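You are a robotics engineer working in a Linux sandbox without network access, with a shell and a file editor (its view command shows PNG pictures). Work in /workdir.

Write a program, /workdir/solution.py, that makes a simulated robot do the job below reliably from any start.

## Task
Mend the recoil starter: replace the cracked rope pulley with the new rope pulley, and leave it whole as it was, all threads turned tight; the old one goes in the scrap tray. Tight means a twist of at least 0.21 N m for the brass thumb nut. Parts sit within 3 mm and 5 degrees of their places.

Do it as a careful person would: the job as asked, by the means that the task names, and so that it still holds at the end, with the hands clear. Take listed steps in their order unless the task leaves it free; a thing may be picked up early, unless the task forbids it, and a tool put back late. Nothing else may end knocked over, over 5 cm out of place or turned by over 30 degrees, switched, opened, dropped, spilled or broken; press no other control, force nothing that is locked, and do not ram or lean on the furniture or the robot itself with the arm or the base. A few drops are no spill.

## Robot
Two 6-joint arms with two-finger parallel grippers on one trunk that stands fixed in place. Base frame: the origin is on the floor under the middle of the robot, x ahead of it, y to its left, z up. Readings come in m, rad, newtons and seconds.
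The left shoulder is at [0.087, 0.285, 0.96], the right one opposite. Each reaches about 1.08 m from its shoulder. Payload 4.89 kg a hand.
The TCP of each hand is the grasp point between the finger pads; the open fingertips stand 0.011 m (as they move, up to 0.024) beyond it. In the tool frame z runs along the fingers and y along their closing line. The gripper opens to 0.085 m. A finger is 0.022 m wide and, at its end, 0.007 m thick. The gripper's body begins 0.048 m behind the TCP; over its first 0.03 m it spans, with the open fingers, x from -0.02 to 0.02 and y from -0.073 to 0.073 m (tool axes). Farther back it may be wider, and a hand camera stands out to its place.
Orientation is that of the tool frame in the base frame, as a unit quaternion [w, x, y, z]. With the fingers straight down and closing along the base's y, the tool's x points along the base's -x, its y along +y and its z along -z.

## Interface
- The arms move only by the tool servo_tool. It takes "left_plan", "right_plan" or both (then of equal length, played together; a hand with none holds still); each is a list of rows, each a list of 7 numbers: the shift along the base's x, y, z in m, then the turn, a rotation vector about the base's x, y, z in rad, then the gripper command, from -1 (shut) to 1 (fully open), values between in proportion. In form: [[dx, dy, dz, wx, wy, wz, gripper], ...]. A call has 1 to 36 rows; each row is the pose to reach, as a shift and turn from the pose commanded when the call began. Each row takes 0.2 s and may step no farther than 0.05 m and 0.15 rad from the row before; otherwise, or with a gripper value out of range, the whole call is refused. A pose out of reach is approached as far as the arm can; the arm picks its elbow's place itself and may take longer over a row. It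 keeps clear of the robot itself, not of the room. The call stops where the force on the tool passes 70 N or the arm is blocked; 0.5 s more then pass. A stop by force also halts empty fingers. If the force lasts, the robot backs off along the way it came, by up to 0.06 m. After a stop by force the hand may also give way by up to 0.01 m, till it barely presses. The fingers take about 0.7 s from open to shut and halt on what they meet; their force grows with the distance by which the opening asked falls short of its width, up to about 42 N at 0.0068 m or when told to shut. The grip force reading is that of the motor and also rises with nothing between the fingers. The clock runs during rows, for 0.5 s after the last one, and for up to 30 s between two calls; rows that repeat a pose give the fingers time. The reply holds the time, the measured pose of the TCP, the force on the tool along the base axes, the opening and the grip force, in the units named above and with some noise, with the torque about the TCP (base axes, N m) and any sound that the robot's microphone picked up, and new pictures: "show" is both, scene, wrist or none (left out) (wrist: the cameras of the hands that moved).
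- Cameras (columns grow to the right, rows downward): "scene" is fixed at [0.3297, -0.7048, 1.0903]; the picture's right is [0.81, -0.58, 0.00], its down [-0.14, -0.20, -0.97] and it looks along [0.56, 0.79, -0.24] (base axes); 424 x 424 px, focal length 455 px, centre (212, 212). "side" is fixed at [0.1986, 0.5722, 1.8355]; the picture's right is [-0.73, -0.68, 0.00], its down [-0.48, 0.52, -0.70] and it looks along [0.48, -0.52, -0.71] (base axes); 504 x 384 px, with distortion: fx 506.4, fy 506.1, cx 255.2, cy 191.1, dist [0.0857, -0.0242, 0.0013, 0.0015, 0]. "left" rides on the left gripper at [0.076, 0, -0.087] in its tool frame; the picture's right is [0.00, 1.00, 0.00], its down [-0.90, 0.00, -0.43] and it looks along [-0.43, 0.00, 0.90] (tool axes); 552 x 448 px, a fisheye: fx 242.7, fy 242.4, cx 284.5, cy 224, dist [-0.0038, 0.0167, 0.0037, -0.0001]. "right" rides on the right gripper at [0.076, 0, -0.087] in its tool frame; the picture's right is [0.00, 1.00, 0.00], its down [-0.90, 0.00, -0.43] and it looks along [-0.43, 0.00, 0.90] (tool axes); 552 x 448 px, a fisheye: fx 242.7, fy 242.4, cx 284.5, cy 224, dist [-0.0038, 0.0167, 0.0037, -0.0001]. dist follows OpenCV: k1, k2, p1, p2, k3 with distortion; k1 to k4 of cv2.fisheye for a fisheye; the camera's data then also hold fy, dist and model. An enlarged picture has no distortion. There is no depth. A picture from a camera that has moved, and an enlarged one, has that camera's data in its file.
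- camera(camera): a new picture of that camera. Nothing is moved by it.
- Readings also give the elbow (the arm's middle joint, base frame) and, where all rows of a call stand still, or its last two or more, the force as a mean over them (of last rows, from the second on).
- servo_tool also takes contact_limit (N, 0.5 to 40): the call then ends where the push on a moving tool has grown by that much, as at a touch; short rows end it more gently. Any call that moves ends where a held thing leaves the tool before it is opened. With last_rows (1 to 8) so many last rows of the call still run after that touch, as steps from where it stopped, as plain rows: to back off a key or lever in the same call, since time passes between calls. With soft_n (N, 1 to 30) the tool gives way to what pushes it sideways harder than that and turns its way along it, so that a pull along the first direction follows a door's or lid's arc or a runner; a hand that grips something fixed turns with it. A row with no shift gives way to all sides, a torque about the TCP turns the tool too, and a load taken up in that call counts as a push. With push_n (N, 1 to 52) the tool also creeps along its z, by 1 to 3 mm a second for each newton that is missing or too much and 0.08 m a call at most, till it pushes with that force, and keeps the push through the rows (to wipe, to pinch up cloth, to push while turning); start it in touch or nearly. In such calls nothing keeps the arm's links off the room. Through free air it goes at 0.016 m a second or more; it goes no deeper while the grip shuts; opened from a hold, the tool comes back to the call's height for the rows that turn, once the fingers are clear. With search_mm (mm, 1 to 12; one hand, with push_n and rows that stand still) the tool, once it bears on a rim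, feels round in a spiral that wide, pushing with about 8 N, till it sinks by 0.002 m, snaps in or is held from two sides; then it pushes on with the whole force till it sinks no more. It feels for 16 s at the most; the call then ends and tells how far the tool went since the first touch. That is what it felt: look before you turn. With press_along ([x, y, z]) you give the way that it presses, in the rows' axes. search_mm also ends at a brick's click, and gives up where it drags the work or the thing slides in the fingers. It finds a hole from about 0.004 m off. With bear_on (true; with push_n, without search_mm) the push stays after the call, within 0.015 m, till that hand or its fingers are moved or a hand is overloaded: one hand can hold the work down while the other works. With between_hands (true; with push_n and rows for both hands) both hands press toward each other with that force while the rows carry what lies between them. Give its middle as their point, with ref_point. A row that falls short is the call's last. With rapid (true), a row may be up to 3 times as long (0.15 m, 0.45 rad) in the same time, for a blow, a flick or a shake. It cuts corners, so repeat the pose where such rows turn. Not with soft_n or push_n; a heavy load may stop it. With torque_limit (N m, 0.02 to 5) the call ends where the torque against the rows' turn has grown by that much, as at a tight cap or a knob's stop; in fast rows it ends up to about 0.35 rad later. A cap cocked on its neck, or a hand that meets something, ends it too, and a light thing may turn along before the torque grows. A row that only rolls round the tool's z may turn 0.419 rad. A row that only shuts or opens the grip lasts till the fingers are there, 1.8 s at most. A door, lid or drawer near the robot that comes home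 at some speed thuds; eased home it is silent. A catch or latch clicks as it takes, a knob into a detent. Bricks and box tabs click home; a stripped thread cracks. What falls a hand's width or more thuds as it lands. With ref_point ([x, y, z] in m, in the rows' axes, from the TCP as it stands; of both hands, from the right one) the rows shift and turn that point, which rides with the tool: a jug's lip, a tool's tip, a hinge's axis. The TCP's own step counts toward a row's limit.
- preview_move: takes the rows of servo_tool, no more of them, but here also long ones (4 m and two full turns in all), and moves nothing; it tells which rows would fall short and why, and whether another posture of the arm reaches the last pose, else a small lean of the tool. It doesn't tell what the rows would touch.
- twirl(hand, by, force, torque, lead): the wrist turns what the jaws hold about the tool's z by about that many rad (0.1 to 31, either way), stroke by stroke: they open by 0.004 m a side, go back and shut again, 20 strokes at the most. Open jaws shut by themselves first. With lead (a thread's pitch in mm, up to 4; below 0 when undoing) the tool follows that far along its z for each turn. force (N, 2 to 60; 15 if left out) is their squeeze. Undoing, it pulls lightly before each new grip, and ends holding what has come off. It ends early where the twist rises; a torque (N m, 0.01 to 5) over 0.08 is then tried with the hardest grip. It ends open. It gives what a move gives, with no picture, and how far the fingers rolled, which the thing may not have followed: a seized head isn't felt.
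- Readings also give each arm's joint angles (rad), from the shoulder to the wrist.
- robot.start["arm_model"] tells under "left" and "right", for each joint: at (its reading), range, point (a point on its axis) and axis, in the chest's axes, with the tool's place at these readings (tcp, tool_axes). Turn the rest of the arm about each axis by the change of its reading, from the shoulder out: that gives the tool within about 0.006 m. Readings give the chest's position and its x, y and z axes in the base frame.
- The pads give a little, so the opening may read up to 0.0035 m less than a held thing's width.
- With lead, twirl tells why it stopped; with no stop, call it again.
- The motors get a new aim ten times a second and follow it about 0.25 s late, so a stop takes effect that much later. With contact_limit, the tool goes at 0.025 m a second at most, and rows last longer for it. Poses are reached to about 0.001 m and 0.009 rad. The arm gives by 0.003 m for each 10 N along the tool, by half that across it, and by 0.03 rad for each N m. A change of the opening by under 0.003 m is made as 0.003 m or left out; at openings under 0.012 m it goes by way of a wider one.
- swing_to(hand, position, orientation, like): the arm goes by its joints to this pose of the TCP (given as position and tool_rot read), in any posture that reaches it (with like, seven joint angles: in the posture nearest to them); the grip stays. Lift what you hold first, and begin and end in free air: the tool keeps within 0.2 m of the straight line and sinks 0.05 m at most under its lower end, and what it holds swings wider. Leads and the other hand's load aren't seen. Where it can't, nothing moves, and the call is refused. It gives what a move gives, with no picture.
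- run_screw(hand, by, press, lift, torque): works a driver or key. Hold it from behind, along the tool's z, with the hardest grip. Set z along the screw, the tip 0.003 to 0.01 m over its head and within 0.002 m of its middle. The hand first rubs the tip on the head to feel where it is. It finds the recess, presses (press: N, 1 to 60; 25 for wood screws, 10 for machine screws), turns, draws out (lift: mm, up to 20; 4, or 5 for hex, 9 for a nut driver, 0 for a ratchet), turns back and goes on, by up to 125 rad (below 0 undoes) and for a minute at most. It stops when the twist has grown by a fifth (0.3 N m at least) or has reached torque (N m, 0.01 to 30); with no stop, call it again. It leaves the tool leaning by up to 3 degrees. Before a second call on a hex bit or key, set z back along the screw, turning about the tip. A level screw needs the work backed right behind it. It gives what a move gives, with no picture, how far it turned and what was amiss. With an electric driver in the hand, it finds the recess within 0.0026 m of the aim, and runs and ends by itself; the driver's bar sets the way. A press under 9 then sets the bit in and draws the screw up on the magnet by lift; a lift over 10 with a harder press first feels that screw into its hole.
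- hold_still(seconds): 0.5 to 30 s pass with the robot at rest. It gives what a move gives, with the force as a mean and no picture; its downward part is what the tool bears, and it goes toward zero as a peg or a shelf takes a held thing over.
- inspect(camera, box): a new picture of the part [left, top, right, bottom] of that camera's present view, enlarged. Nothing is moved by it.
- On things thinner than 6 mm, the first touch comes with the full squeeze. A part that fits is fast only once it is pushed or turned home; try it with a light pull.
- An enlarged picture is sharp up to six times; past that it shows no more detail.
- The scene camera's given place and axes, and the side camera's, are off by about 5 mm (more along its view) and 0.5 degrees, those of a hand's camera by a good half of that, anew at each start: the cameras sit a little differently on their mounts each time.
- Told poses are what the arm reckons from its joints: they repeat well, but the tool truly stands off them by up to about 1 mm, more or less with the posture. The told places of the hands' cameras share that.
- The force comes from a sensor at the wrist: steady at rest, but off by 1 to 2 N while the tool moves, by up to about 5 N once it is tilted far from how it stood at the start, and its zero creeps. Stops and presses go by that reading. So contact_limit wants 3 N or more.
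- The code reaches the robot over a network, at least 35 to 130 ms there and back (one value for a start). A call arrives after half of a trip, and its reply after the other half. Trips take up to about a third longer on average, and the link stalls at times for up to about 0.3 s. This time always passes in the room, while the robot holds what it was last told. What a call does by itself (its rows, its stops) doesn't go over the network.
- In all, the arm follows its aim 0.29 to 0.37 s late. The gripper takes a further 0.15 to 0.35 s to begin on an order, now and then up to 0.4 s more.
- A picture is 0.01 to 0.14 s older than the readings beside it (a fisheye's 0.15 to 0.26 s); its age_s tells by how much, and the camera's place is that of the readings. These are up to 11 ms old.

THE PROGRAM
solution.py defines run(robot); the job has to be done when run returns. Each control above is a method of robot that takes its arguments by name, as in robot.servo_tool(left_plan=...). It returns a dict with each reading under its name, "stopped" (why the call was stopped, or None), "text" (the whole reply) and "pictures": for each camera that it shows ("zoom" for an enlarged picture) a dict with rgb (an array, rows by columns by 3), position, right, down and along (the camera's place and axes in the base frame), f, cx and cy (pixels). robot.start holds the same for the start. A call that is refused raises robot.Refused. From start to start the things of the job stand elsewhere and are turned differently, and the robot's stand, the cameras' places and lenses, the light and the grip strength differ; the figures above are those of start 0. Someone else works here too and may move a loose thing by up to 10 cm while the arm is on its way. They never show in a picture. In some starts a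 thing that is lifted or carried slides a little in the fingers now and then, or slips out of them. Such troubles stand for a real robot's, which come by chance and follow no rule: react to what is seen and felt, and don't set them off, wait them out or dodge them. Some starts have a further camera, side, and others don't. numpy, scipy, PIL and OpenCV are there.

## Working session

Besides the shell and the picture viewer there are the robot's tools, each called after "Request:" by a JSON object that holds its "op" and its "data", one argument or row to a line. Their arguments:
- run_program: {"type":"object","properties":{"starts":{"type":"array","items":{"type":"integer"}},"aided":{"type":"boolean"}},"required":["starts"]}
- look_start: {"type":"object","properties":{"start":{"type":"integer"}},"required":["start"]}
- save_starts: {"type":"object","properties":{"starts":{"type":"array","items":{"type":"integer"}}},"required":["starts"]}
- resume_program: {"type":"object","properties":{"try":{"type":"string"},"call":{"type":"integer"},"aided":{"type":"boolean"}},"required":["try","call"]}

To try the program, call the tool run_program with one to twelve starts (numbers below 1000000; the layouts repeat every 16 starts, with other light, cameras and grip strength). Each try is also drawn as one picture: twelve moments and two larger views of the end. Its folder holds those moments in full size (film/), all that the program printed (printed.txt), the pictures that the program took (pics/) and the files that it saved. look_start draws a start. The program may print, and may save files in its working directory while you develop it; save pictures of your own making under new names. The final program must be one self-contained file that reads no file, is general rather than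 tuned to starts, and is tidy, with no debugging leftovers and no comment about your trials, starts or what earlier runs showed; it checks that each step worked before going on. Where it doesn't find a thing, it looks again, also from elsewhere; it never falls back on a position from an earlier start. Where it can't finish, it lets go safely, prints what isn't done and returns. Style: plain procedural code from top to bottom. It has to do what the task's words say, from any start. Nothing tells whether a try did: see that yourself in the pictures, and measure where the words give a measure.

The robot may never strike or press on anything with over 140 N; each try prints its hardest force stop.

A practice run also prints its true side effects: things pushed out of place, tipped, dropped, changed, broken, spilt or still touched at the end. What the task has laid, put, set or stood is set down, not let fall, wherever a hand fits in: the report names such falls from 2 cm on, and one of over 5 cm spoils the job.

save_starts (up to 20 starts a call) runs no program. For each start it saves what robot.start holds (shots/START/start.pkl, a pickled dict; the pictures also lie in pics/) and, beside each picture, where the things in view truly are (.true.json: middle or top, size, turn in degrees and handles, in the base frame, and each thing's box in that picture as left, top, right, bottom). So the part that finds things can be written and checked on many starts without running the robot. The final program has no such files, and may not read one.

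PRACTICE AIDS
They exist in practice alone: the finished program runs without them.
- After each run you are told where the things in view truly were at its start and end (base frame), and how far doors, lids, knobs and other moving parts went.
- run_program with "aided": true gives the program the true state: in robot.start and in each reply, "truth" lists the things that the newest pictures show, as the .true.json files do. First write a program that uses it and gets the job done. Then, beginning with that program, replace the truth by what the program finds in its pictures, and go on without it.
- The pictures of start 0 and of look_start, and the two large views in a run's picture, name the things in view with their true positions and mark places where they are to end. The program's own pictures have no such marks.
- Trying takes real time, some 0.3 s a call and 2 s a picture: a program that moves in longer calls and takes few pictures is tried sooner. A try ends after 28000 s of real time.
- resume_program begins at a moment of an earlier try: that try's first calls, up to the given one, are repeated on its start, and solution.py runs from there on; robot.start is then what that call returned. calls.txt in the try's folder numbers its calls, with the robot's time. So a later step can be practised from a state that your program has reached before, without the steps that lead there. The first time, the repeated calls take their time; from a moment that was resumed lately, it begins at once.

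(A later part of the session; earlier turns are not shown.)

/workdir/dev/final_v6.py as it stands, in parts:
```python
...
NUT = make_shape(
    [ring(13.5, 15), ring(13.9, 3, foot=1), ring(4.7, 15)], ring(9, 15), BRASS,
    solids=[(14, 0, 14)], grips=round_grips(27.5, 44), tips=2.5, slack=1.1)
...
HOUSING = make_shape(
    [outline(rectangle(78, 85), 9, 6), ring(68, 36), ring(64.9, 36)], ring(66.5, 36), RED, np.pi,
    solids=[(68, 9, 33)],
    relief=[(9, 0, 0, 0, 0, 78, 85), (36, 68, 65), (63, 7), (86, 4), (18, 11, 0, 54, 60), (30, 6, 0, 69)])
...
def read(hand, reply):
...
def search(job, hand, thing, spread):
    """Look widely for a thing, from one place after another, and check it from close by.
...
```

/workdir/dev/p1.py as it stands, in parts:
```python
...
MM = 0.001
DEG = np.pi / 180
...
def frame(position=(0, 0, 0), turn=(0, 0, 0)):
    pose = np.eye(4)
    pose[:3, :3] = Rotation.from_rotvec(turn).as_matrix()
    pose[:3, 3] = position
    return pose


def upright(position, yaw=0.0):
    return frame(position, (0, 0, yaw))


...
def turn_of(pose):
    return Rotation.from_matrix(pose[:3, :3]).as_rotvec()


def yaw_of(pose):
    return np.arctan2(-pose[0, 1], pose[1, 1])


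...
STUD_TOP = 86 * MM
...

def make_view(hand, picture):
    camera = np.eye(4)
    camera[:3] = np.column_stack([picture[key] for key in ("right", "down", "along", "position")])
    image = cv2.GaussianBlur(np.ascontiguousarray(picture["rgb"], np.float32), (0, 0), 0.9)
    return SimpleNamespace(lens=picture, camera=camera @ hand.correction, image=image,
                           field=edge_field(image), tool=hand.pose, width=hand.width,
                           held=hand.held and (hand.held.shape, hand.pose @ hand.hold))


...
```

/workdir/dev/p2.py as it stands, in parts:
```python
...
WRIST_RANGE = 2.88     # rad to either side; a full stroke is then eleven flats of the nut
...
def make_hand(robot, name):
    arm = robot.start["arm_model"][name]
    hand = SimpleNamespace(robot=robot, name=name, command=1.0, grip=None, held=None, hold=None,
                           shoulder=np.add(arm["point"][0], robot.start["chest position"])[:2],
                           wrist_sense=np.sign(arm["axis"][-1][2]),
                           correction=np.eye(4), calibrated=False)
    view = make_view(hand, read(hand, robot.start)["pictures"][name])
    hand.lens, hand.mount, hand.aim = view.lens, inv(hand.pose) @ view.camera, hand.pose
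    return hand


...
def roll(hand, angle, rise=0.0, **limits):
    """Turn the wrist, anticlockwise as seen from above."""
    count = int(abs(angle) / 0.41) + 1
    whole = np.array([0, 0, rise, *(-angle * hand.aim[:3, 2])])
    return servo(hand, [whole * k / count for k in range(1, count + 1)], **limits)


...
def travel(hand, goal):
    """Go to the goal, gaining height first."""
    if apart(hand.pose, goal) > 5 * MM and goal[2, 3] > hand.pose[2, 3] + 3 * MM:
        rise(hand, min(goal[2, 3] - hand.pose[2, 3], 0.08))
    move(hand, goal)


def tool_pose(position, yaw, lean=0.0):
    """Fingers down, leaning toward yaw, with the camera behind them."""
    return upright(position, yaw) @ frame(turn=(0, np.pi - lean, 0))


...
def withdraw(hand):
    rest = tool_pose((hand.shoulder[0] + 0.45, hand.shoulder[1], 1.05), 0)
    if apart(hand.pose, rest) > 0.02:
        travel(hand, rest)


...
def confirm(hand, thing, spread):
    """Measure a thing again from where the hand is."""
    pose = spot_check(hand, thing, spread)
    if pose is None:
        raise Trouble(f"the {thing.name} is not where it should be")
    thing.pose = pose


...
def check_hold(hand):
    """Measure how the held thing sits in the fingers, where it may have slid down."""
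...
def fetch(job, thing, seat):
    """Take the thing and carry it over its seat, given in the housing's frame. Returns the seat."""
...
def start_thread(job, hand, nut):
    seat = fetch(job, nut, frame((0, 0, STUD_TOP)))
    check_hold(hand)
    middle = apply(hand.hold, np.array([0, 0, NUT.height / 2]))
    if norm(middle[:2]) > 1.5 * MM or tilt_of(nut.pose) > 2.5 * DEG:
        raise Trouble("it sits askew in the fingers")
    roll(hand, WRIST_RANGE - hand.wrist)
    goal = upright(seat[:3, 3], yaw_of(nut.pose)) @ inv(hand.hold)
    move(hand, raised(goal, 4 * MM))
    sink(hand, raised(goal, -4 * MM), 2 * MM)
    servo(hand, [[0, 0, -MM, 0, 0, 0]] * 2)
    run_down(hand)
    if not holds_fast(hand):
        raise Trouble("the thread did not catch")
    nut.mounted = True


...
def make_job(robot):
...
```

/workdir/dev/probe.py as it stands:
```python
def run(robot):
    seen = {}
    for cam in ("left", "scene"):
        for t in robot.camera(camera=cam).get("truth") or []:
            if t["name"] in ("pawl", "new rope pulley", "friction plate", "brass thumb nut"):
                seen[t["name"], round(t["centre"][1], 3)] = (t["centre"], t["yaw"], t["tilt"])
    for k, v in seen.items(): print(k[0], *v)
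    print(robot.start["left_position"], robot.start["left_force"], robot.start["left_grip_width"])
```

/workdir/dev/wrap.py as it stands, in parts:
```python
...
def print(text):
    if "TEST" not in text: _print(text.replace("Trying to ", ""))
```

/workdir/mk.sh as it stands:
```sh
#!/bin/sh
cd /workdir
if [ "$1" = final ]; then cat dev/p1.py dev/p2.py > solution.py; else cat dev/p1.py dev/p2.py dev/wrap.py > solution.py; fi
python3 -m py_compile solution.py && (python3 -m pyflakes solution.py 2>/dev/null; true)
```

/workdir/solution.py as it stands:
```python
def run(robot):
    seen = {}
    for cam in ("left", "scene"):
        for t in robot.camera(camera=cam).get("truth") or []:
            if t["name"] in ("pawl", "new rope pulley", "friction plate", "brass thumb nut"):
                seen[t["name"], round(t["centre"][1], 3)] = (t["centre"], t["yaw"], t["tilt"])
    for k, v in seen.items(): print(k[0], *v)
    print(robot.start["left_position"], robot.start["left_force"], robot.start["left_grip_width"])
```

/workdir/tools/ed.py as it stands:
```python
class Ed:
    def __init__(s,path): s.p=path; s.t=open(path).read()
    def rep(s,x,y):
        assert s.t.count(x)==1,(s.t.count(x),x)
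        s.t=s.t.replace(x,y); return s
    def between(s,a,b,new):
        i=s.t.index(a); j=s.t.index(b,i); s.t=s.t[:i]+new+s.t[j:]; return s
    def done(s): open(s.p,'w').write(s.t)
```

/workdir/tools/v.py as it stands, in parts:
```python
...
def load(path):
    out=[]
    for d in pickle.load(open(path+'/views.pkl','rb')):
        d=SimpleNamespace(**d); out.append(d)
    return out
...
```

```bash
cd /workdir && cp dev/final_v6.py solution.py && cat > /tmp/t.py <<'E'
import sys,glob,re
import numpy as np
for path in sorted(glob.glob('runs/037_start*'))+['runs/038_start50']:
    L=open(path+'/log.txt').read().split('\n')
    i=max(k for k,l in enumerate(L) if '> start_thread' in l)
    L=L[i:]
    j=[k for k,l in enumerate(L) if 'locate HOUSING' in l][-1]
    f=lambda s:np.array(list(map(float,re.findall(r'-?\d+\.?\d*',s))))
    hand=f(re.search(r'\((.*?)\)',L[j-1]).group(1)); H=f(re.search(r'-> \((.*?)\)',L[j]).group(1)); Ht=f(re.search(r'true \((.*?)\)',L[j]).group(1))
    N=f(re.search(r'-> \((.*?)\)',L[j+1]).group(1)); 
    print(path[-2:],'hand yaw %.0f'%hand[3],'H-true',np.round(H[:2]-Ht[:2],1),'nut-hand',np.round(N[:2]-hand[:2],1),end=' | ')
    for l in L[j+3:j+5]+[x for x in L[j+5:j+12] if 'torque_limit' in x][:1]:
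        p=f(re.search(r'\((.*?)\)',l).group(1)); F=re.search(r'F (\[.*?\])',l).group(1).replace(' ','')
        print(np.round(p[:2]-H[:2],1),'z%.1f'%p[2],F,end=' ')
    print(re.findall(r'true \(.*? (y\S+)',[l for l in L if 'locate NUT' in l][-1]))
E
python3 /tmp/t.py
```

```text
40 hand yaw -0 H-true [-0.1  0.1] nut-hand [ 0.  -0.1] | [0.2 0.6] z862.8 [0.1,-0.6,0.4] [ 0.5 -0.1] z856.7 [0.2,-0.7,0.4] [ 0.5 -0.2] z855.3 [0.1,-0.8,2.9] ['y38']
41 hand yaw -0 H-true [-0.8  0.1] nut-hand [ 0.1 -0.3] | [-0.2  0.4] z862.0 [-0.6,-0.2,-0.8] [0.6 0.4] z855.8 [1.8,2.7,-1.9] [0.5 0.6] z854.6 [-0.4,0.5,2.7] ['y42']
42 hand yaw 0 H-true [-1.1  0.4] nut-hand [0.3 0.2] | [ 0.4 -0.4] z861.5 [-1.1,0.0,-0.8] [ 0.7 -0.5] z856.0 [-0.7,-0.1,0.0] [0.8 0. ] z854.5 [-0.2,-1.0,2.4] ['y36']
43 hand yaw -0 H-true [-0.5 -0.1] nut-hand [0.7 0.3] | [0.3 0.4] z862.6 [0.3,0.6,-0.3] [0.5 0.2] z856.6 [0.2,-0.2,0.2] [0.7 0. ] z855.2 [0.9,0.4,3.2] ['y38']
44 hand yaw 0 H-true [0.6 0.9] nut-hand [0.2 0.4] | [-0.2  0.5] z861.0 [-0.7,-0.3,-0.5] [-0.2 -1.4] z856.3 [-1.0,-2.5,-2.6] [-0.2 -1. ] z855.3 [-2.5,-3.6,-1.6] ['y18']
45 hand yaw -0 H-true [0.1 0.4] nut-hand [-0.2  0.5] | [0.6 0.4] z862.2 [0.0,-0.3,0.0] [-0.5 -0.1] z856.6 [-0.7,-0.1,0.8] [-0.4 -0.2] z855.3 [-0.2,-0.2,2.9] ['y34']
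46 hand yaw -0 H-true [-1.1 -1.6] nut-hand [0. 0.] | [-0.2 -0.4] z862.6 [0.2,0.5,0.0] [0.6 0.1] z857.0 [0.5,0.3,0.0] [0.6 0.1] z855.8 [0.1,0.1,3.4] ['y36']
47 hand yaw -0 H-true [-1.6  0. ] nut-hand [0.8 0.7] | [1.8 0.5] z862.4 [-0.1,0.5,-1.1] [ 1.3 -0.6] z855.9 [0.3,-0.4,-0.4] [ 1.4 -0.6] z854.7 [-0.1,-0.3,2.3] ['y31']
48 hand yaw -0 H-true [0.6 1.6] nut-hand [-0.4  0.9] | [-0.1  0.8] z861.5 [0.4,0.1,-1.0] [-0.3 -0.6] z856.0 [-0.2,0.0,-1.2] [-0.7 -0.7] z854.8 [-0.6,-3.5,-0.3] ['y-24']
49 hand yaw 0 H-true [ 1.  -0.1] nut-hand [-0.2 -0.2] | [-0.4  0.3] z861.6 [0.4,-0.1,-0.6] [-0.5  0.8] z856.4 [0.1,0.0,0.5] [-0.8  0.5] z855.1 [1.0,-0.3,2.9] ['y30']
50 hand yaw 0 H-true [-1.2  0.1] nut-hand [ 0.2 -0.7] | [ 0.  -1.3] z861.3 [-0.1,-0.6,-1.3] [0.5 0.1] z855.5 [0.3,-0.8,-0.2] [0.5 0.1] z854.5 [-0.3,-1.7,2.7] ['y42']
51 hand yaw 0 H-true [-0.9  0.7] nut-hand [0.3 0. ] | [-0.2 -0.3] z862.0 [-0.4,-0.1,-0.8] [0.2 0.5] z855.9 [-0.4,0.3,0.2] [0.4 0.3] z854.9 [-0.4,0.5,2.6] ['y33']
50 hand yaw -0 H-true [-1.2  0.6] nut-hand [ 0.  -0.6] | Traceback (most recent call last):
  File "/tmp/t.py", line 13, in <module>
    p=f(re.search(r'\((.*?)\)',l).group(1)); F=re.search(r'F (\[.*?\])',l).group(1).replace(' ','')
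                                               ^^^^^^^^^^^^^^^^^^^^^^^^^^^^^^^^^
AttributeError: 'NoneType' object has no attribute 'group'
```

```bash
cd /workdir && cp dev/probe.py solution.py
```

```text
(no output)
```

Request:
{"op": "resume_program", "data": {
  "try": "040_start213",
  "call": 354,
  "aided": true
}}

```text
start 213: the program ran to its end; ended at 638 s after 2 calls; force stops 0; side effects: rs nut is still touched; picture: runs/046_start213/film.png
truly, at the start (base frame, m): new rope pulley middle [0.959, -0.152, 0.766], turned -162.0 degrees; pawl middle [0.914, 0.226, 0.802], turned 28.0 degrees; pawl middle [0.896, 0.254, 0.802], turned -152.0 degrees; friction plate middle [0.905, 0.24, 0.816], turned -90.0 degrees; brass thumb nut middle [0.905, 0.24, 0.83], turned -90.0 degrees; cracked rope pulley middle [0.905, 0.24, 0.786], turned -90.0 degrees; scrap top [0.848, 0.048, 0.75], turned -12.0 degrees; scrap tray middle [0.848, 0.048, 0.759], turned -12.0 degrees; starter board middle [0.905, 0.04, 0.743], turned -90.0 degrees
truly, at the end (base frame, m): new rope pulley middle [0.905, 0.241, 0.786], turned -89.0 degrees; pawl middle [0.915, 0.227, 0.802], turned 29.0 degrees; pawl middle [0.895, 0.255, 0.802], turned -152.0 degrees; friction plate middle [0.905, 0.241, 0.816], turned -90.0 degrees; brass thumb nut middle [0.905, 0.242, 0.843], turned 57.0 degrees; cracked rope pulley middle [0.849, 0.048, 0.77], turned -90.0 degrees; scrap top [0.848, 0.048, 0.75], turned -12.0 degrees; starter housing middle [0.905, 0.24, 0.789], turned -90.0 degrees; scrap tray middle [0.848, 0.048, 0.759], turned -12.0 degrees; starter board middle [0.905, 0.04, 0.743], turned -90.0 degrees; recoil starter leaflet middle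 [1.19, 0.121, 0.873], turned -79.0 degrees
new rope pulley [0.905, 0.241, 0.786] -89.0 0
pawl [0.915, 0.227, 0.802] 29.0 0
pawl [0.895, 0.255, 0.802] -152.0 0
friction plate [0.905, 0.241, 0.816] -90.0 0
brass thumb nut [0.905, 0.242, 0.843] 57.0 0
[0.9052, 0.242, 0.8607] [0.0, -0.1, -0.3] 0.0272
```

Request:
{"op": "resume_program", "data": {
  "try": "040_start213",
  "call": 355,
  "aided": true
}}

```text
start 213: the program ran to its end; ended at 639 s after 2 calls; force stops 0; side effects: rs nut is still touched; picture: runs/047_start213/film.png
truly, at the start (base frame, m): new rope pulley middle [0.959, -0.152, 0.766], turned -162.0 degrees; pawl middle [0.914, 0.226, 0.802], turned 28.0 degrees; pawl middle [0.896, 0.254, 0.802], turned -152.0 degrees; friction plate middle [0.905, 0.24, 0.816], turned -90.0 degrees; brass thumb nut middle [0.905, 0.24, 0.83], turned -90.0 degrees; cracked rope pulley middle [0.905, 0.24, 0.786], turned -90.0 degrees; scrap top [0.848, 0.048, 0.75], turned -12.0 degrees; scrap tray middle [0.848, 0.048, 0.759], turned -12.0 degrees; starter board middle [0.905, 0.04, 0.743], turned -90.0 degrees
truly, at the end (base frame, m): new rope pulley middle [0.905, 0.24, 0.786], turned -89.0 degrees; pawl middle [0.914, 0.227, 0.802], turned 33.0 degrees; pawl middle [0.895, 0.255, 0.802], turned -155.0 degrees; friction plate middle [0.905, 0.241, 0.816], turned -90.0 degrees; brass thumb nut middle [0.905, 0.24, 0.839], turned 58.0 degrees; cracked rope pulley middle [0.849, 0.048, 0.77], turned -90.0 degrees; scrap top [0.848, 0.048, 0.75], turned -12.0 degrees; starter housing middle [0.905, 0.24, 0.789], turned -90.0 degrees; scrap tray middle [0.848, 0.048, 0.759], turned -12.0 degrees; starter board middle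 [0.905, 0.04, 0.743], turned -90.0 degrees; recoil starter leaflet middle [1.19, 0.121, 0.873], turned -79.0 degrees
new rope pulley [0.905, 0.24, 0.786] -89.0 0
pawl [0.914, 0.227, 0.802] 33.0 0
pawl [0.895, 0.255, 0.802] -155.0 0
friction plate [0.905, 0.241, 0.816] -90.0 0
brass thumb nut [0.905, 0.24, 0.839] 58.0 0
[0.905, 0.2403, 0.857] [-1.5, -1.1, -0.5] 0.0272
```

```bash
cd /workdir && cp dev/final_v6.py solution.py
```

```text
(no output)
```

```bash
cd /workdir && cat > /tmp/e.py <<'E'
import sys; sys.path[:0]=['tools']
from ed import Ed
e=Ed('dev/p2.py')
e.rep('''    seat = fetch(job, nut, frame((0, 0, STUD_TOP)))
    check_hold(hand)
''','''    """Set the nut on the stud and give it a first stroke. Both are measured with the wrist already
    turned back, so that the camera's errors cancel: a nut that lands off centre jolts the pawls."""
    tip = frame((0, 0, STUD_TOP))
    fetch(job, nut, tip)
    roll(hand, WRIST_RANGE - hand.wrist)
    confirm(hand, job.starter, 8 * MM)
    check_hold(hand)
''')
e.rep('''    roll(hand, WRIST_RANGE - hand.wrist)
    goal = upright(seat[:3, 3], yaw_of(nut.pose)) @ inv(hand.hold)
''','''    goal = upright((job.starter.pose @ tip)[:3, 3], yaw_of(nut.pose)) @ inv(hand.hold)
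''')
e.done()
E
python3 /tmp/e.py; ./mk.sh; cat > tools/nutc.py <<'E'
import sys,glob,re
import numpy as np
f=lambda s:np.array(list(map(float,re.findall(r'-?\d+\.?\d*',s))))
for path in sorted(glob.glob('runs/%s_start*'%sys.argv[1])):
    L=open(path+'/log.txt').read().split('\n')
    i=max(k for k,l in enumerate(L) if '> start_thread' in l)
    L=L[i:]
    J=[k for k,l in enumerate(L) if 'locate HOUSING' in l]; j=J[-1]
    g=lambda l:f(re.search(r'-> \((.*?)\)',l).group(1))
    hand=f(re.search(r'\((.*?)\)',L[j-1]).group(1)); H=g(L[j]); H0=g(L[J[-2]])
    Ns=[l for l in L[j+1:j+4] if '-> (' in l]; N=g(Ns[0])
    print(path[-3:],'H-H0',np.round(H[:3]-H0[:3],1),L[j].split()[-7] ,'nut-hand',np.round(N[:2]-hand[:2],1),Ns[0].split()[-7],end=' | ')
    M=[l for l in L[j+1:] if ' . l ' in l]
    for l in M[:2]+[x for x in M if 'torque_limit' in x][:1]:
        p=f(re.search(r'\((.*?)\)',l).group(1)); F=re.search(r'F (\[.*?\])',l).group(1).replace(' ','')
        print(np.round(p[:2]-H[:2]+N[:2]-hand[:2],1),F,end=' ')
    print(re.findall(r'true \(.*? (y\S+)',[l for l in L if 'locate NUT' in l][-1]))
E
```

```text
(no output)
```

Request:
{"op": "run_program", "data": {
  "starts": [213,44,48],
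  "aided": true
}}

```text
start 213: the program ran to its end; ended at 737 s after 404 calls; force stops 0; side effects: none; picture: runs/048_start213/film.png
truly, at the start (base frame, m): new rope pulley middle [0.959, -0.152, 0.766], turned -162.0 degrees; pawl middle [0.914, 0.226, 0.802], turned 28.0 degrees; pawl middle [0.896, 0.254, 0.802], turned -152.0 degrees; friction plate middle [0.905, 0.24, 0.816], turned -90.0 degrees; brass thumb nut middle [0.905, 0.24, 0.83], turned -90.0 degrees; cracked rope pulley middle [0.905, 0.24, 0.786], turned -90.0 degrees; scrap top [0.848, 0.048, 0.75], turned -12.0 degrees; scrap tray middle [0.848, 0.048, 0.759], turned -12.0 degrees; starter board middle [0.905, 0.04, 0.743], turned -90.0 degrees
truly, at the end (base frame, m): new rope pulley middle [0.905, 0.241, 0.786], turned -89.0 degrees; pawl middle [0.914, 0.227, 0.802], turned 28.0 degrees; pawl middle [0.895, 0.255, 0.802], turned -151.0 degrees; friction plate middle [0.904, 0.241, 0.816], turned -89.0 degrees; brass thumb nut middle [0.904, 0.241, 0.83], turned 39.0 degrees; cracked rope pulley middle [0.85, 0.048, 0.77], turned -90.0 degrees; scrap top [0.848, 0.049, 0.75], turned -11.0 degrees
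The thumb nut is tightened to 0.35 N m.
The starter is mended.

start 44: the program ran to its end; ended at 757 s after 412 calls; force stops 0; side effects: none; picture: runs/048_start44/film.png
truly, at the start (base frame, m): new rope pulley middle [0.775, -0.293, 0.766], turned 93.0 degrees; pawl middle [0.864, 0.126, 0.802], turned 28.0 degrees; pawl middle [0.846, 0.154, 0.802], turned -152.0 degrees; friction plate middle [0.855, 0.14, 0.816], turned -90.0 degrees; brass thumb nut middle [0.855, 0.14, 0.83], turned -90.0 degrees; cracked rope pulley middle [0.855, 0.14, 0.786], turned -90.0 degrees; scrap top [0.816, -0.094, 0.75], turned -126.0 degrees; scrap tray middle [0.816, -0.094, 0.759], turned -126.0 degrees; starter board middle [0.855, -0.06, 0.743], turned -90.0 degrees
truly, at the end (base frame, m): new rope pulley middle [0.855, 0.14, 0.786], turned 91.0 degrees; pawl middle [0.864, 0.126, 0.802], turned 28.0 degrees; pawl middle [0.845, 0.155, 0.802], turned -151.0 degrees; friction plate middle [0.855, 0.14, 0.816], turned -90.0 degrees; brass thumb nut middle [0.855, 0.14, 0.83], turned 37.0 degrees; cracked rope pulley middle [0.817, -0.095, 0.77], turned -101.0 degrees; scrap top [0.816, -0.094, 0.75], turned -126.0 degrees
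The thumb nut is tightened to 0.39 N m.
The starter is mended.

start 48: the program ran to its end; ended at 752 s after 421 calls; force stops 0; side effects: none; picture: runs/048_start48/film.png
truly, at the start (base frame, m): new rope pulley middle [0.928, -0.298, 0.766], turned -67.0 degrees; pawl middle [0.864, 0.126, 0.802], turned 28.0 degrees; pawl middle [0.846, 0.154, 0.802], turned -152.0 degrees; friction plate middle [0.855, 0.14, 0.816], turned -90.0 degrees; brass thumb nut middle [0.855, 0.14, 0.83], turned -90.0 degrees; cracked rope pulley middle [0.855, 0.14, 0.786], turned -90.0 degrees; scrap top [0.806, -0.07, 0.75], turned 59.0 degrees; scrap tray middle [0.806, -0.07, 0.759], turned 59.0 degrees
truly, at the end (base frame, m): new rope pulley middle [0.855, 0.14, 0.786], turned -90.0 degrees; pawl middle [0.865, 0.126, 0.802], turned 29.0 degrees; pawl middle [0.846, 0.154, 0.802], turned -151.0 degrees; friction plate middle [0.855, 0.14, 0.816], turned -90.0 degrees; brass thumb nut middle [0.855, 0.14, 0.83], turned 38.0 degrees; cracked rope pulley middle [0.807, -0.071, 0.77], turned -90.0 degrees; scrap top [0.806, -0.07, 0.75], turned 59.0 degrees
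The thumb nut is tightened to 0.42 N m.
The starter is mended.
```

```bash
cd /workdir && python3 tools/nutc.py 048
```

```text
213 H-H0 [-0.4  0.3  0. ] s0.95 nut-hand [-0.5  1.3] s0.79 | [-0.1  0.5] [-0.2,0.4,-0.1] [-0.5  0. ] [0.1,0.2,0.7] [-0.4  0.3] [1.2,-0.1,3.5] ['y39']
t44 H-H0 [-0.2  0.1  0. ] s0.92 nut-hand [-0.3  0.6] s0.78 | [-0.8  0.3] [-0.5,-0.2,-0.4] [-0.5 -0.1] [-0.2,-0.4,0.6] [-0.6 -0.2] [-0.7,0.5,3.3] ['y37']
t48 H-H0 [-0.4 -0.4  0. ] s0.94 nut-hand [-0.2  0.6] s0.76 | [-0.7  0.4] [0.1,0.5,-0.3] [0.  0.3] [0.5,-0.6,0.3] [0.  0.1] [0.2,0.4,2.7] ['y38']
```

```bash
cd /workdir && cat > /tmp/t.py <<'E'
import sys,glob,pickle
import numpy as np
from numpy.linalg import inv
np.set_printoptions(precision=2,suppress=True,linewidth=150)
for s in (213,44,48):
    D=pickle.load(open('runs/048_start%d/views.pkl'%s,'rb'))
    last=None
    print(s)
    M=[]
    for d in D:
        if d['n']>200 and d['n']!=last and d['tool'][1,3]>0.05:
            last=d['n']; m=inv(d['tool'])@d['camera']; M.append(m[:3,3]*1000)
            if d['held'] and d['held'][0]==d['shape'] and d['pose'] is not None:
                print('  ',d['n'],d['shape'],'mount',m[:3,3]*1000,'hold',(inv(d['tool'])@d['pose'])[:3,3]*1000,'tool yaw %.0f'%np.degrees(np.arctan2(-d['tool'][0,1],d['tool'][1,1])), 'guess hold',(inv(d['tool'])@d['guess'])[:3,3]*1000)
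    M=np.array(M); print('  mount median',np.median(M,0),'sd',M.std(0))
E
python3 /tmp/t.py
```

```text
213
   252 NEW_PULLEY mount [ 81.29  -0.8  -90.55] hold [-0.55  0.77 38.71] tool yaw 0 guess hold [ 0.31  0.08 38.71]
   274 PAWL mount [ 81.89  -1.4  -90.04] hold [ 0.59  0.1  25.98] tool yaw -62 guess hold [-0.02  0.06 25.98]
   299 PAWL mount [ 80.77  -1.31 -90.32] hold [-0.41 -0.31 26.48] tool yaw 119 guess hold [ 0.65  0.52 26.48]
   331 PLATE mount [ 81.68  -0.7  -90.58] hold [-0.21  0.53 28.48] tool yaw 0 guess hold [-0.3  -0.18 28.48]
   353 NUT mount [ 81.13  -1.81 -90.75] hold [-0.61 -0.97 26.37] tool yaw 162 guess hold [-0.33 -0.42 26.38]
  mount median [ 81.37  -0.83 -90.39] sd [0.3  0.31 0.18]
44
   250 NEW_PULLEY mount [ 75.39   0.99 -83.63] hold [ 0.23  0.63 38.66] tool yaw 0 guess hold [-0.05  0.17 38.66]
   280 PAWL mount [ 75.82   0.38 -83.88] hold [-0.77  0.22 26.45] tool yaw -61 guess hold [-0.51  0.04 26.45]
   305 PAWL mount [ 74.55   0.08 -83.68] hold [-0.73 -0.24 25.76] tool yaw 118 guess hold [ 0.32  0.13 25.76]
   338 PLATE mount [ 75.02   0.42 -83.88] hold [-0.12  0.52 28.96] tool yaw -0 guess hold [ 0.01  0.01 28.96]
   362 NUT mount [ 75.23  -0.58 -83.88] hold [-0.49 -0.62 26.53] tool yaw 155 guess hold [ 0.41  0.13 26.53]
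  mount median [ 75.25   0.44 -83.68] sd [0.3  0.37 0.22]
48
   250 NEW_PULLEY mount [ 79.41  -0.68 -89.16] hold [-0.14  0.41 38.84] tool yaw 0 guess hold [-0.06  0.02 38.84]
   273 PAWL mount [ 80.    -0.76 -89.02] hold [ 0.79  0.44 25.84] tool yaw -62 guess hold [ 0.12  0.17 25.84]
   298 PAWL mount [ 78.68  -1.23 -89.26] hold [-0.79 -0.36 26.14] tool yaw 118 guess hold [-0.1   0.37 26.14]
   330 PLATE mount [ 79.62  -0.45 -88.86] hold [ 0.    0.63 28.94] tool yaw -0 guess hold [-0.11 -0.13 28.94]
   354 NUT mount [ 78.83  -1.41 -88.77] hold [-0.27 -0.4  26.73] tool yaw 155 guess hold [-0.24  0.06 26.74]
  mount median [ 79.42  -0.55 -89.11] sd [0.35 0.35 0.14]
```

```bash
cd /workdir && cat dev/p1.py dev/p2.py > solution.py && cat >> solution.py <<'E'


def run(robot):
    np.set_printoptions(precision=2, suppress=True)
    job = make_job(robot); hand = job.left
    def show(tag):
        before = hand.pose
        for k in range(3):
            r = robot.inspect(camera="left", box=[200, 150, 350, 300]) if k == 0 else robot.camera(camera="left")
            p = list(r["pictures"].values())[0]
            cam = np.eye(4); cam[:3] = np.column_stack([p[key] for key in ("right", "down", "along", "position")])
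            has = "left_position" in r
            if has: read(hand, r)
            print(tag, k, has, "drift", (hand.pose - before)[:3, 3] * 1000, "mount", (inv(hand.pose) @ cam)[:3, 3] * 1000, "rot", turn_of(inv(hand.mount) @ inv(hand.pose) @ cam) / DEG)
            if k == 1: read(hand, robot.hold_still(seconds=2))
    print("start mount", hand.mount[:3, 3] * 1000)
    travel(hand, tool_pose((0.86, 0.2, 0.92), 0)); show("yaw0")
    roll(hand, 2.7); show("yaw155")
    roll(hand, -2.7); withdraw(job.right); show("right moved")
E
```

```text
(no output)
```

Request:
{"op": "run_program", "data": {
  "starts": [213],
  "aided": true
}}

```text
start 213: the program ran to its end; ended at 21 s after 17 calls; force stops 0; side effects: none; picture: runs/049_start213/film.png
truly, at the start (base frame, m): new rope pulley middle [0.959, -0.152, 0.766], turned -162.0 degrees; pawl middle [0.914, 0.226, 0.802], turned 28.0 degrees; pawl middle [0.896, 0.254, 0.802], turned -152.0 degrees; friction plate middle [0.905, 0.24, 0.816], turned -90.0 degrees; brass thumb nut middle [0.905, 0.24, 0.83], turned -90.0 degrees; cracked rope pulley middle [0.905, 0.24, 0.786], turned -90.0 degrees; scrap top [0.848, 0.048, 0.75], turned -12.0 degrees; scrap tray middle [0.848, 0.048, 0.759], turned -12.0 degrees; starter board middle [0.905, 0.04, 0.743], turned -90.0 degrees
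truly, at the end (base frame, m): new rope pulley middle [0.959, -0.152, 0.766], turned -162.0 degrees; pawl middle [0.914, 0.226, 0.802], turned 28.0 degrees; pawl middle [0.896, 0.254, 0.802], turned -152.0 degrees; friction plate middle [0.905, 0.24, 0.816], turned -90.0 degrees; brass thumb nut middle [0.905, 0.24, 0.83], turned -90.0 degrees; cracked rope pulley middle [0.905, 0.24, 0.786], turned -90.0 degrees; scrap top [0.848, 0.048, 0.75], turned -12.0 degrees; starter housing middle [0.905, 0.24, 0.789], turned -90.0 degrees; scrap tray middle [0.848, 0.048, 0.759], turned -12.0 degrees; starter board middle [0.905, 0.04, 0.743], turned -90.0 degrees; recoil starter leaflet middle [1.19, 0.121, 0.873], turned -79.0 degrees
start mount [ 76.1   0.5 -86.3]
yaw0 0 False drift [0. 0. 0.] mount [ 76.37   0.6  -86.45] rot [-0.1 -0.   0. ]
yaw0 1 False drift [0. 0. 0.] mount [ 76.47   0.6  -86.55] rot [-0.12 -0.    0.  ]
yaw0 2 False drift [0.  0.1 0.2] mount [ 76.2   0.5 -86.5] rot [-0.01  0.    0.  ]
yaw155 0 False drift [0. 0. 0.] mount [ 76.24  -0.23 -86.62] rot [-0.1  -0.29 -0.08]
yaw155 1 False drift [0. 0. 0.] mount [ 76.28  -0.14 -86.52] rot [-0.1  -0.31 -0.03]
yaw155 2 False drift [0. 0. 0.] mount [ 76.2   -0.47 -86.55] rot [-0.07 -0.16 -0.11]
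right moved 0 False drift [0. 0. 0.] mount [ 76.4    0.05 -86.4 ] rot [-0.06  0.1  -0.17]
right moved 1 False drift [0. 0. 0.] mount [ 76.4    0.05 -86.4 ] rot [-0.06  0.1  -0.17]
right moved 2 False drift [-0.1 -0.3  0. ] mount [ 76.4    0.75 -86.4 ] rot [-0.06 -0.    0.04]
```

```bash
cd /workdir && ./mk.sh && cat runs/040_start213/pics/399_zoom.json | head -c 700; echo; cat > /tmp/t.py <<'E'
import sys,glob,pickle
import numpy as np
from numpy.linalg import inv
from scipy.spatial.transform import Rotation as R
np.set_printoptions(precision=2,suppress=True,linewidth=150)
for path in sorted(glob.glob('runs/048_*'))+sorted(glob.glob('runs/037_*'))[:8]:
    D=pickle.load(open(path+'/views.pkl','rb'))
    rows=[];last=None
    for d in D:
        if d['n']!=last and d['tool'][1,3]>0.05:
            last=d['n']; L=d['lens']
            cam=np.eye(4); cam[:3]=np.column_stack([L[k] for k in("right","down","along","position")])
            rows.append((d['n'],cam,d['tool']))
    out=[]
    for part in ([r for r in rows if r[0]<30],[r for r in rows if r[0]>120]):
        # tcp = cam.p + Rc m + d
        A=np.vstack([np.hstack([c[:3,:3],np.eye(3)[:,:2]]) for n,c,t in part]); b=np.concatenate([(t[:3,3]-c[:3,3])*1000 for n,c,t in part])
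        x=np.linalg.lstsq(A,b,rcond=None)[0]
        out+=[x[3:],'res',round((A@x-b).std(),2)]
    print(path[-8:],*out)
E
python3 /tmp/t.py
```

```text
{"position": [0.8277, 0.2416, 0.9515], "right": [-0.0023, 1.0, 0.0043], "down": [0.9027, 0.0003, 0.4302], "along": [0.4302, 0.0049, -0.9027], "f": 1592.4, "cx": 279.1, "cy": -59.0, "age_s": 0.183}
start213 [ 0.02 -0.5 ] res 0.21 [ 0.11 -0.65] res 0.17
_start44 [-0.1  -0.57] res 0.13 [ 0.01 -0.57] res 0.17
_start48 [ 0.06 -0.6 ] res 0.15 [ 0.03 -0.61] res 0.15
_start40 [0.67 0.36] res 0.12 [0.56 0.33] res 0.14
_start41 [0.85 0.13] res 0.07 [0.68 0.05] res 0.14
_start42 [ 0.62 -0.07] res 0.14 [0.54 0.09] res 0.15
_start43 [ 0.32 -0.52] res 0.13 [ 0.17 -0.6 ] res 0.16
_start44 [-0.12 -0.67] res 0.12 [-0.06 -0.49] res 0.17
_start45 [ 0.01 -0.48] res 0.12 [ 0.06 -0.41] res 0.15
_start46 [ 0.65 -0.24] res 0.19 [ 0.59 -0.06] res 0.16
_start47 [ 0.72 -0.32] res 0.13 [ 0.68 -0.44] res 0.21
```

```bash
cd /workdir && cat > /tmp/e.py <<'E'
import sys; sys.path[:0]=['tools']
from ed import Ed
e=Ed('dev/p1.py')
e.rep('''def make_view(hand, picture):
    camera = np.eye(4)
    camera[:3] = np.column_stack([picture[key] for key in ("right", "down", "along", "position")])
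''','''def camera_pose(picture):
    pose = np.eye(4)
    pose[:3] = np.column_stack([picture[key] for key in ("right", "down", "along", "position")])
    return pose


def make_view(hand, picture):
    """The camera's place is tied to the TCP's, so that what it measures fits the fingers."""
    camera = camera_pose(picture)
    camera[:3, 3] += hand.pose[:3, 3] - (camera @ inv(hand.mount))[:3, 3]
''')
e.done()
e=Ed('dev/p2.py')
e.rep('''    view = make_view(hand, read(hand, robot.start)["pictures"][name])
    hand.lens, hand.mount, hand.aim = view.lens, inv(hand.pose) @ view.camera, hand.pose
''','''    hand.lens = read(hand, robot.start)["pictures"][name]
    hand.mount, hand.aim = inv(hand.pose) @ camera_pose(hand.lens), hand.pose
''')
e.done()
E
python3 /tmp/e.py; ./mk.sh; cat > tools/side.py <<'E'
import sys,glob,re,pickle
import numpy as np
from numpy.linalg import inv
np.set_printoptions(precision=1,suppress=True,linewidth=150)
f=lambda s:np.array(list(map(float,re.findall(r'-?\d+\.?\d*',s))))
for path in sorted(glob.glob('runs/%s_start*'%sys.argv[1])):
    L=open(path+'/log.txt').read().split('\n'); F=[[],[]]; k=0
    for i,l in enumerate(L):
        if '> start_thread' in l: k=1
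        if '> close_on left thumb nut' in l and ' j2.8' in L[i+1].replace('j-','j'):
            g=lambda x:f(re.search(r'F \[(.*?)\]',x).group(1))[:2]
            if 'F [' in L[i-1]: F[k].append(g(L[i+1])-g(L[i-1]))
    H=[(inv(d['tool'])@d['pose'])[1,3]*1000 for d in pickle.load(open(path+'/views.pkl','rb')) if d['held'] and d['held'][0]==d['shape'] and d['pose'] is not None and np.allclose(inv(d['tool'])@d['guess'],inv(d['tool'])@d['held'][1])]
    print(path[-3:],'off: mean',np.mean(F[0],0),'rms %.1f'%np.sqrt(np.mean(np.square(F[0]))*2),'on: mean',np.mean(F[1],0),'rms %.1f'%np.sqrt(np.mean(np.square(F[1]))*2),'hold y',np.array(H))
E
python3 tools/side.py 048
```

```text
213 off: mean [ 0.6 -1.5] rms 2.4 on: mean [-1.1 -2.2] rms 3.5 hold y [ 0.2  0.5  0.9  0.1  0.7 -0.1  0.8  0.1 -0.3  0.5 -1. ]
t44 off: mean [ 0.1 -1.4] rms 2.2 on: mean [-0.9 -1.8] rms 2.8 hold y [ 0.5  0.7  0.5  0.5  0.4 -0.6  0.6  0.2 -0.2  0.5 -0.6]
t48 off: mean [ 0.4 -1.6] rms 2.6 on: mean [-0.5 -0.5] rms 1.3 hold y [ 0.6  0.7  0.6  0.7  1.  -0.6  0.4  0.4 -0.4  0.6 -0.4]
```

Request:
{"op": "run_program", "data": {
  "starts": [213],
  "aided": true
}}

```text
start 213: the program ran to its end; ended at 741 s after 409 calls; force stops 0; side effects: none; picture: runs/050_start213/film.png
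truly, at the start (base frame, m): new rope pulley middle [0.959, -0.152, 0.766], turned -162.0 degrees; pawl middle [0.914, 0.226, 0.802], turned 28.0 degrees; pawl middle [0.896, 0.254, 0.802], turned -152.0 degrees; friction plate middle [0.905, 0.24, 0.816], turned -90.0 degrees; brass thumb nut middle [0.905, 0.24, 0.83], turned -90.0 degrees; cracked rope pulley middle [0.905, 0.24, 0.786], turned -90.0 degrees; scrap top [0.848, 0.048, 0.75], turned -12.0 degrees; scrap tray middle [0.848, 0.048, 0.759], turned -12.0 degrees; starter board middle [0.905, 0.04, 0.743], turned -90.0 degrees
truly, at the end (base frame, m): new rope pulley middle [0.905, 0.24, 0.786], turned -89.0 degrees; pawl middle [0.915, 0.226, 0.802], turned 29.0 degrees; pawl middle [0.895, 0.255, 0.802], turned -153.0 degrees; friction plate middle [0.905, 0.24, 0.816], turned -91.0 degrees; brass thumb nut middle [0.905, 0.24, 0.83], turned 38.0 degrees; cracked rope pulley middle [0.85, 0.047, 0.77], turned -90.0 degrees; scrap top [0.848, 0.048, 0.75], turned -12.0 degrees
The thumb nut is tightened to 0.34 N m.
The starter is mended.
```

```bash
cd /workdir && python3 tools/side.py 050; python3 tools/nutc.py 050; python3 tools/side.py 037
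```

```text
213 off: mean [ 0. -0.] rms 0.3 on: mean [ 0.1 -0.2] rms 0.4 hold y [ 0.  -0.1 -0.   0.1  0.   0.2 -0.   0.2 -0.1 -0.  -0.1]
213 H-H0 [-0.4  0.1  0. ] s0.94 nut-hand [0.6 0. ] s0.78 | [ 0.8 -0.3] [-0.1,0.3,0.1] [ 0.3 -0.2] [0.1,0.4,1.0] [ 0.  -0.5] [0.8,1.0,3.0] ['y38']
t40 off: mean [-0.   0.1] rms 0.4 on: mean [ 0.  -0.1] rms 0.9 hold y [-0.3 -0.  -0.1 -0.1 -0.1  0.3 -0.3 -0.4  0.8 -0.  -0. ]
t41 off: mean [0.2 0. ] rms 1.2 on: mean [0.4 0.8] rms 1.5 hold y [ 0.1 -0.3 -0.4 -0.2 -0.  -0.1 -0.4 -0.7  0.5  0.1 -0.2]
t42 off: mean [0.  0.1] rms 0.2 on: mean [ 0.1 -0.1] rms 0.3 hold y [ 0.   0.2  0.3  0.1 -0.1  0.1  0.  -0.2  0.9  0.1  0.1]
t43 off: mean [ 1.  -1.1] rms 2.5 on: mean [0.1 0.4] rms 0.8 hold y [ 0.4  0.5  0.6  0.9  0.3 -0.4  0.3  0.   0.   0.4  0.1]
t44 off: mean [ 0.2 -1.4] rms 2.2 on: mean [-0.  -2.2] rms 2.8 hold y [ 0.7  0.7  0.5  0.7  0.9  0.2  0.3  0.4 -0.2  0.9  0.5]
t45 off: mean [-0.1 -1.1] rms 1.7 on: mean [ 0.  -1.2] rms 1.7 hold y [ 0.4  0.1  0.5  0.5  0.5 -0.6  0.5  0.3  0.2 -0.3  0.1  0.4]
t46 off: mean [ 0.5 -0.2] rms 1.4 on: mean [-0. -0.] rms 0.3 hold y [-0.1 -0.2 -0.4 -0.1 -0.2 -0.5  0.  -0.1 -0.5  0.3  0.2 -0. ]
t47 off: mean [-0.9 -0.2] rms 1.7 on: mean [-0.2 -0.6] rms 2.0 hold y [ 0.2  0.1  0.4  0.5  0.1 -0.5 -0.4  0.3 -0.5  0.4  0.2  0.7]
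t48 off: mean [ 0.9 -1.3] rms 2.5 on: mean [-1.4 -1.6] rms 2.9 hold y [ 0.8  0.6  0.6  0.8  1.  -0.7  0.8  0.6 -0.6  0.8  0.9]
t49 off: mean [0.2 0.4] rms 1.1 on: mean [-0.1  0.1] rms 0.3 hold y [-0.5 -0.4 -0.5 -0.6 -0.3  0.8 -0.7  0.5 -0.7 -0.3 -0.3]
t50 off: mean [-1.2  1.3] rms 2.4 on: mean [-0.2  0.8] rms 2.0 hold y [-0.6 -0.7 -0.8 -0.7 -0.8  0.7 -0.6 -0.7  0.5 -0.7 -0.6]
t51 off: mean [-0.2  0.9] rms 2.0 on: mean [0.5 0.9] rms 1.7 hold y [-0.3 -0.3 -0.2 -0.5 -0.6  0.4 -0.5 -0.5  0.5 -0.5 -0. ]
```

```bash
cd /workdir && grep -n -A4 "^def make_view" dev/p1.py && grep -n -A9 "^def start_thread" dev/p2.py && grep -n "^_DROPS" dev/wrap.py && cp dev/p1.py dev/p1_v7.py && cp dev/p2.py dev/p2_v7.py && ./mk.sh && wc -l solution.py && ls runs | tail -2
```

```text
281:def make_view(hand, picture):
282-    """The camera's place is tied to the TCP's, so that what it measures fits the fingers."""
283-    camera = camera_pose(picture)
284-    camera[:3, 3] += hand.pose[:3, 3] - (camera @ inv(hand.mount))[:3, 3]
285-    image = cv2.GaussianBlur(np.ascontiguousarray(picture["rgb"], np.float32), (0, 0), 0.9)
679:def start_thread(job, hand, nut):
680-    """Set the nut on the stud and give it a first stroke. Both are measured with the wrist already
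681-    turned back, so that the camera's errors cancel: a nut that lands off centre jolts the pawls."""
682-    tip = frame((0, 0, STUD_TOP))
683-    fetch(job, nut, tip)
684-    roll(hand, WRIST_RANGE - hand.wrist)
685-    confirm(hand, job.starter, 8 * MM)
686-    check_hold(hand)
687-    middle = apply(hand.hold, np.array([0, 0, NUT.height / 2]))
688-    if norm(middle[:2]) > 1.5 * MM or tilt_of(nut.pose) > 2.5 * DEG:
62:_DROPS = {}
1472 solution.py
049_start213
050_start213
```

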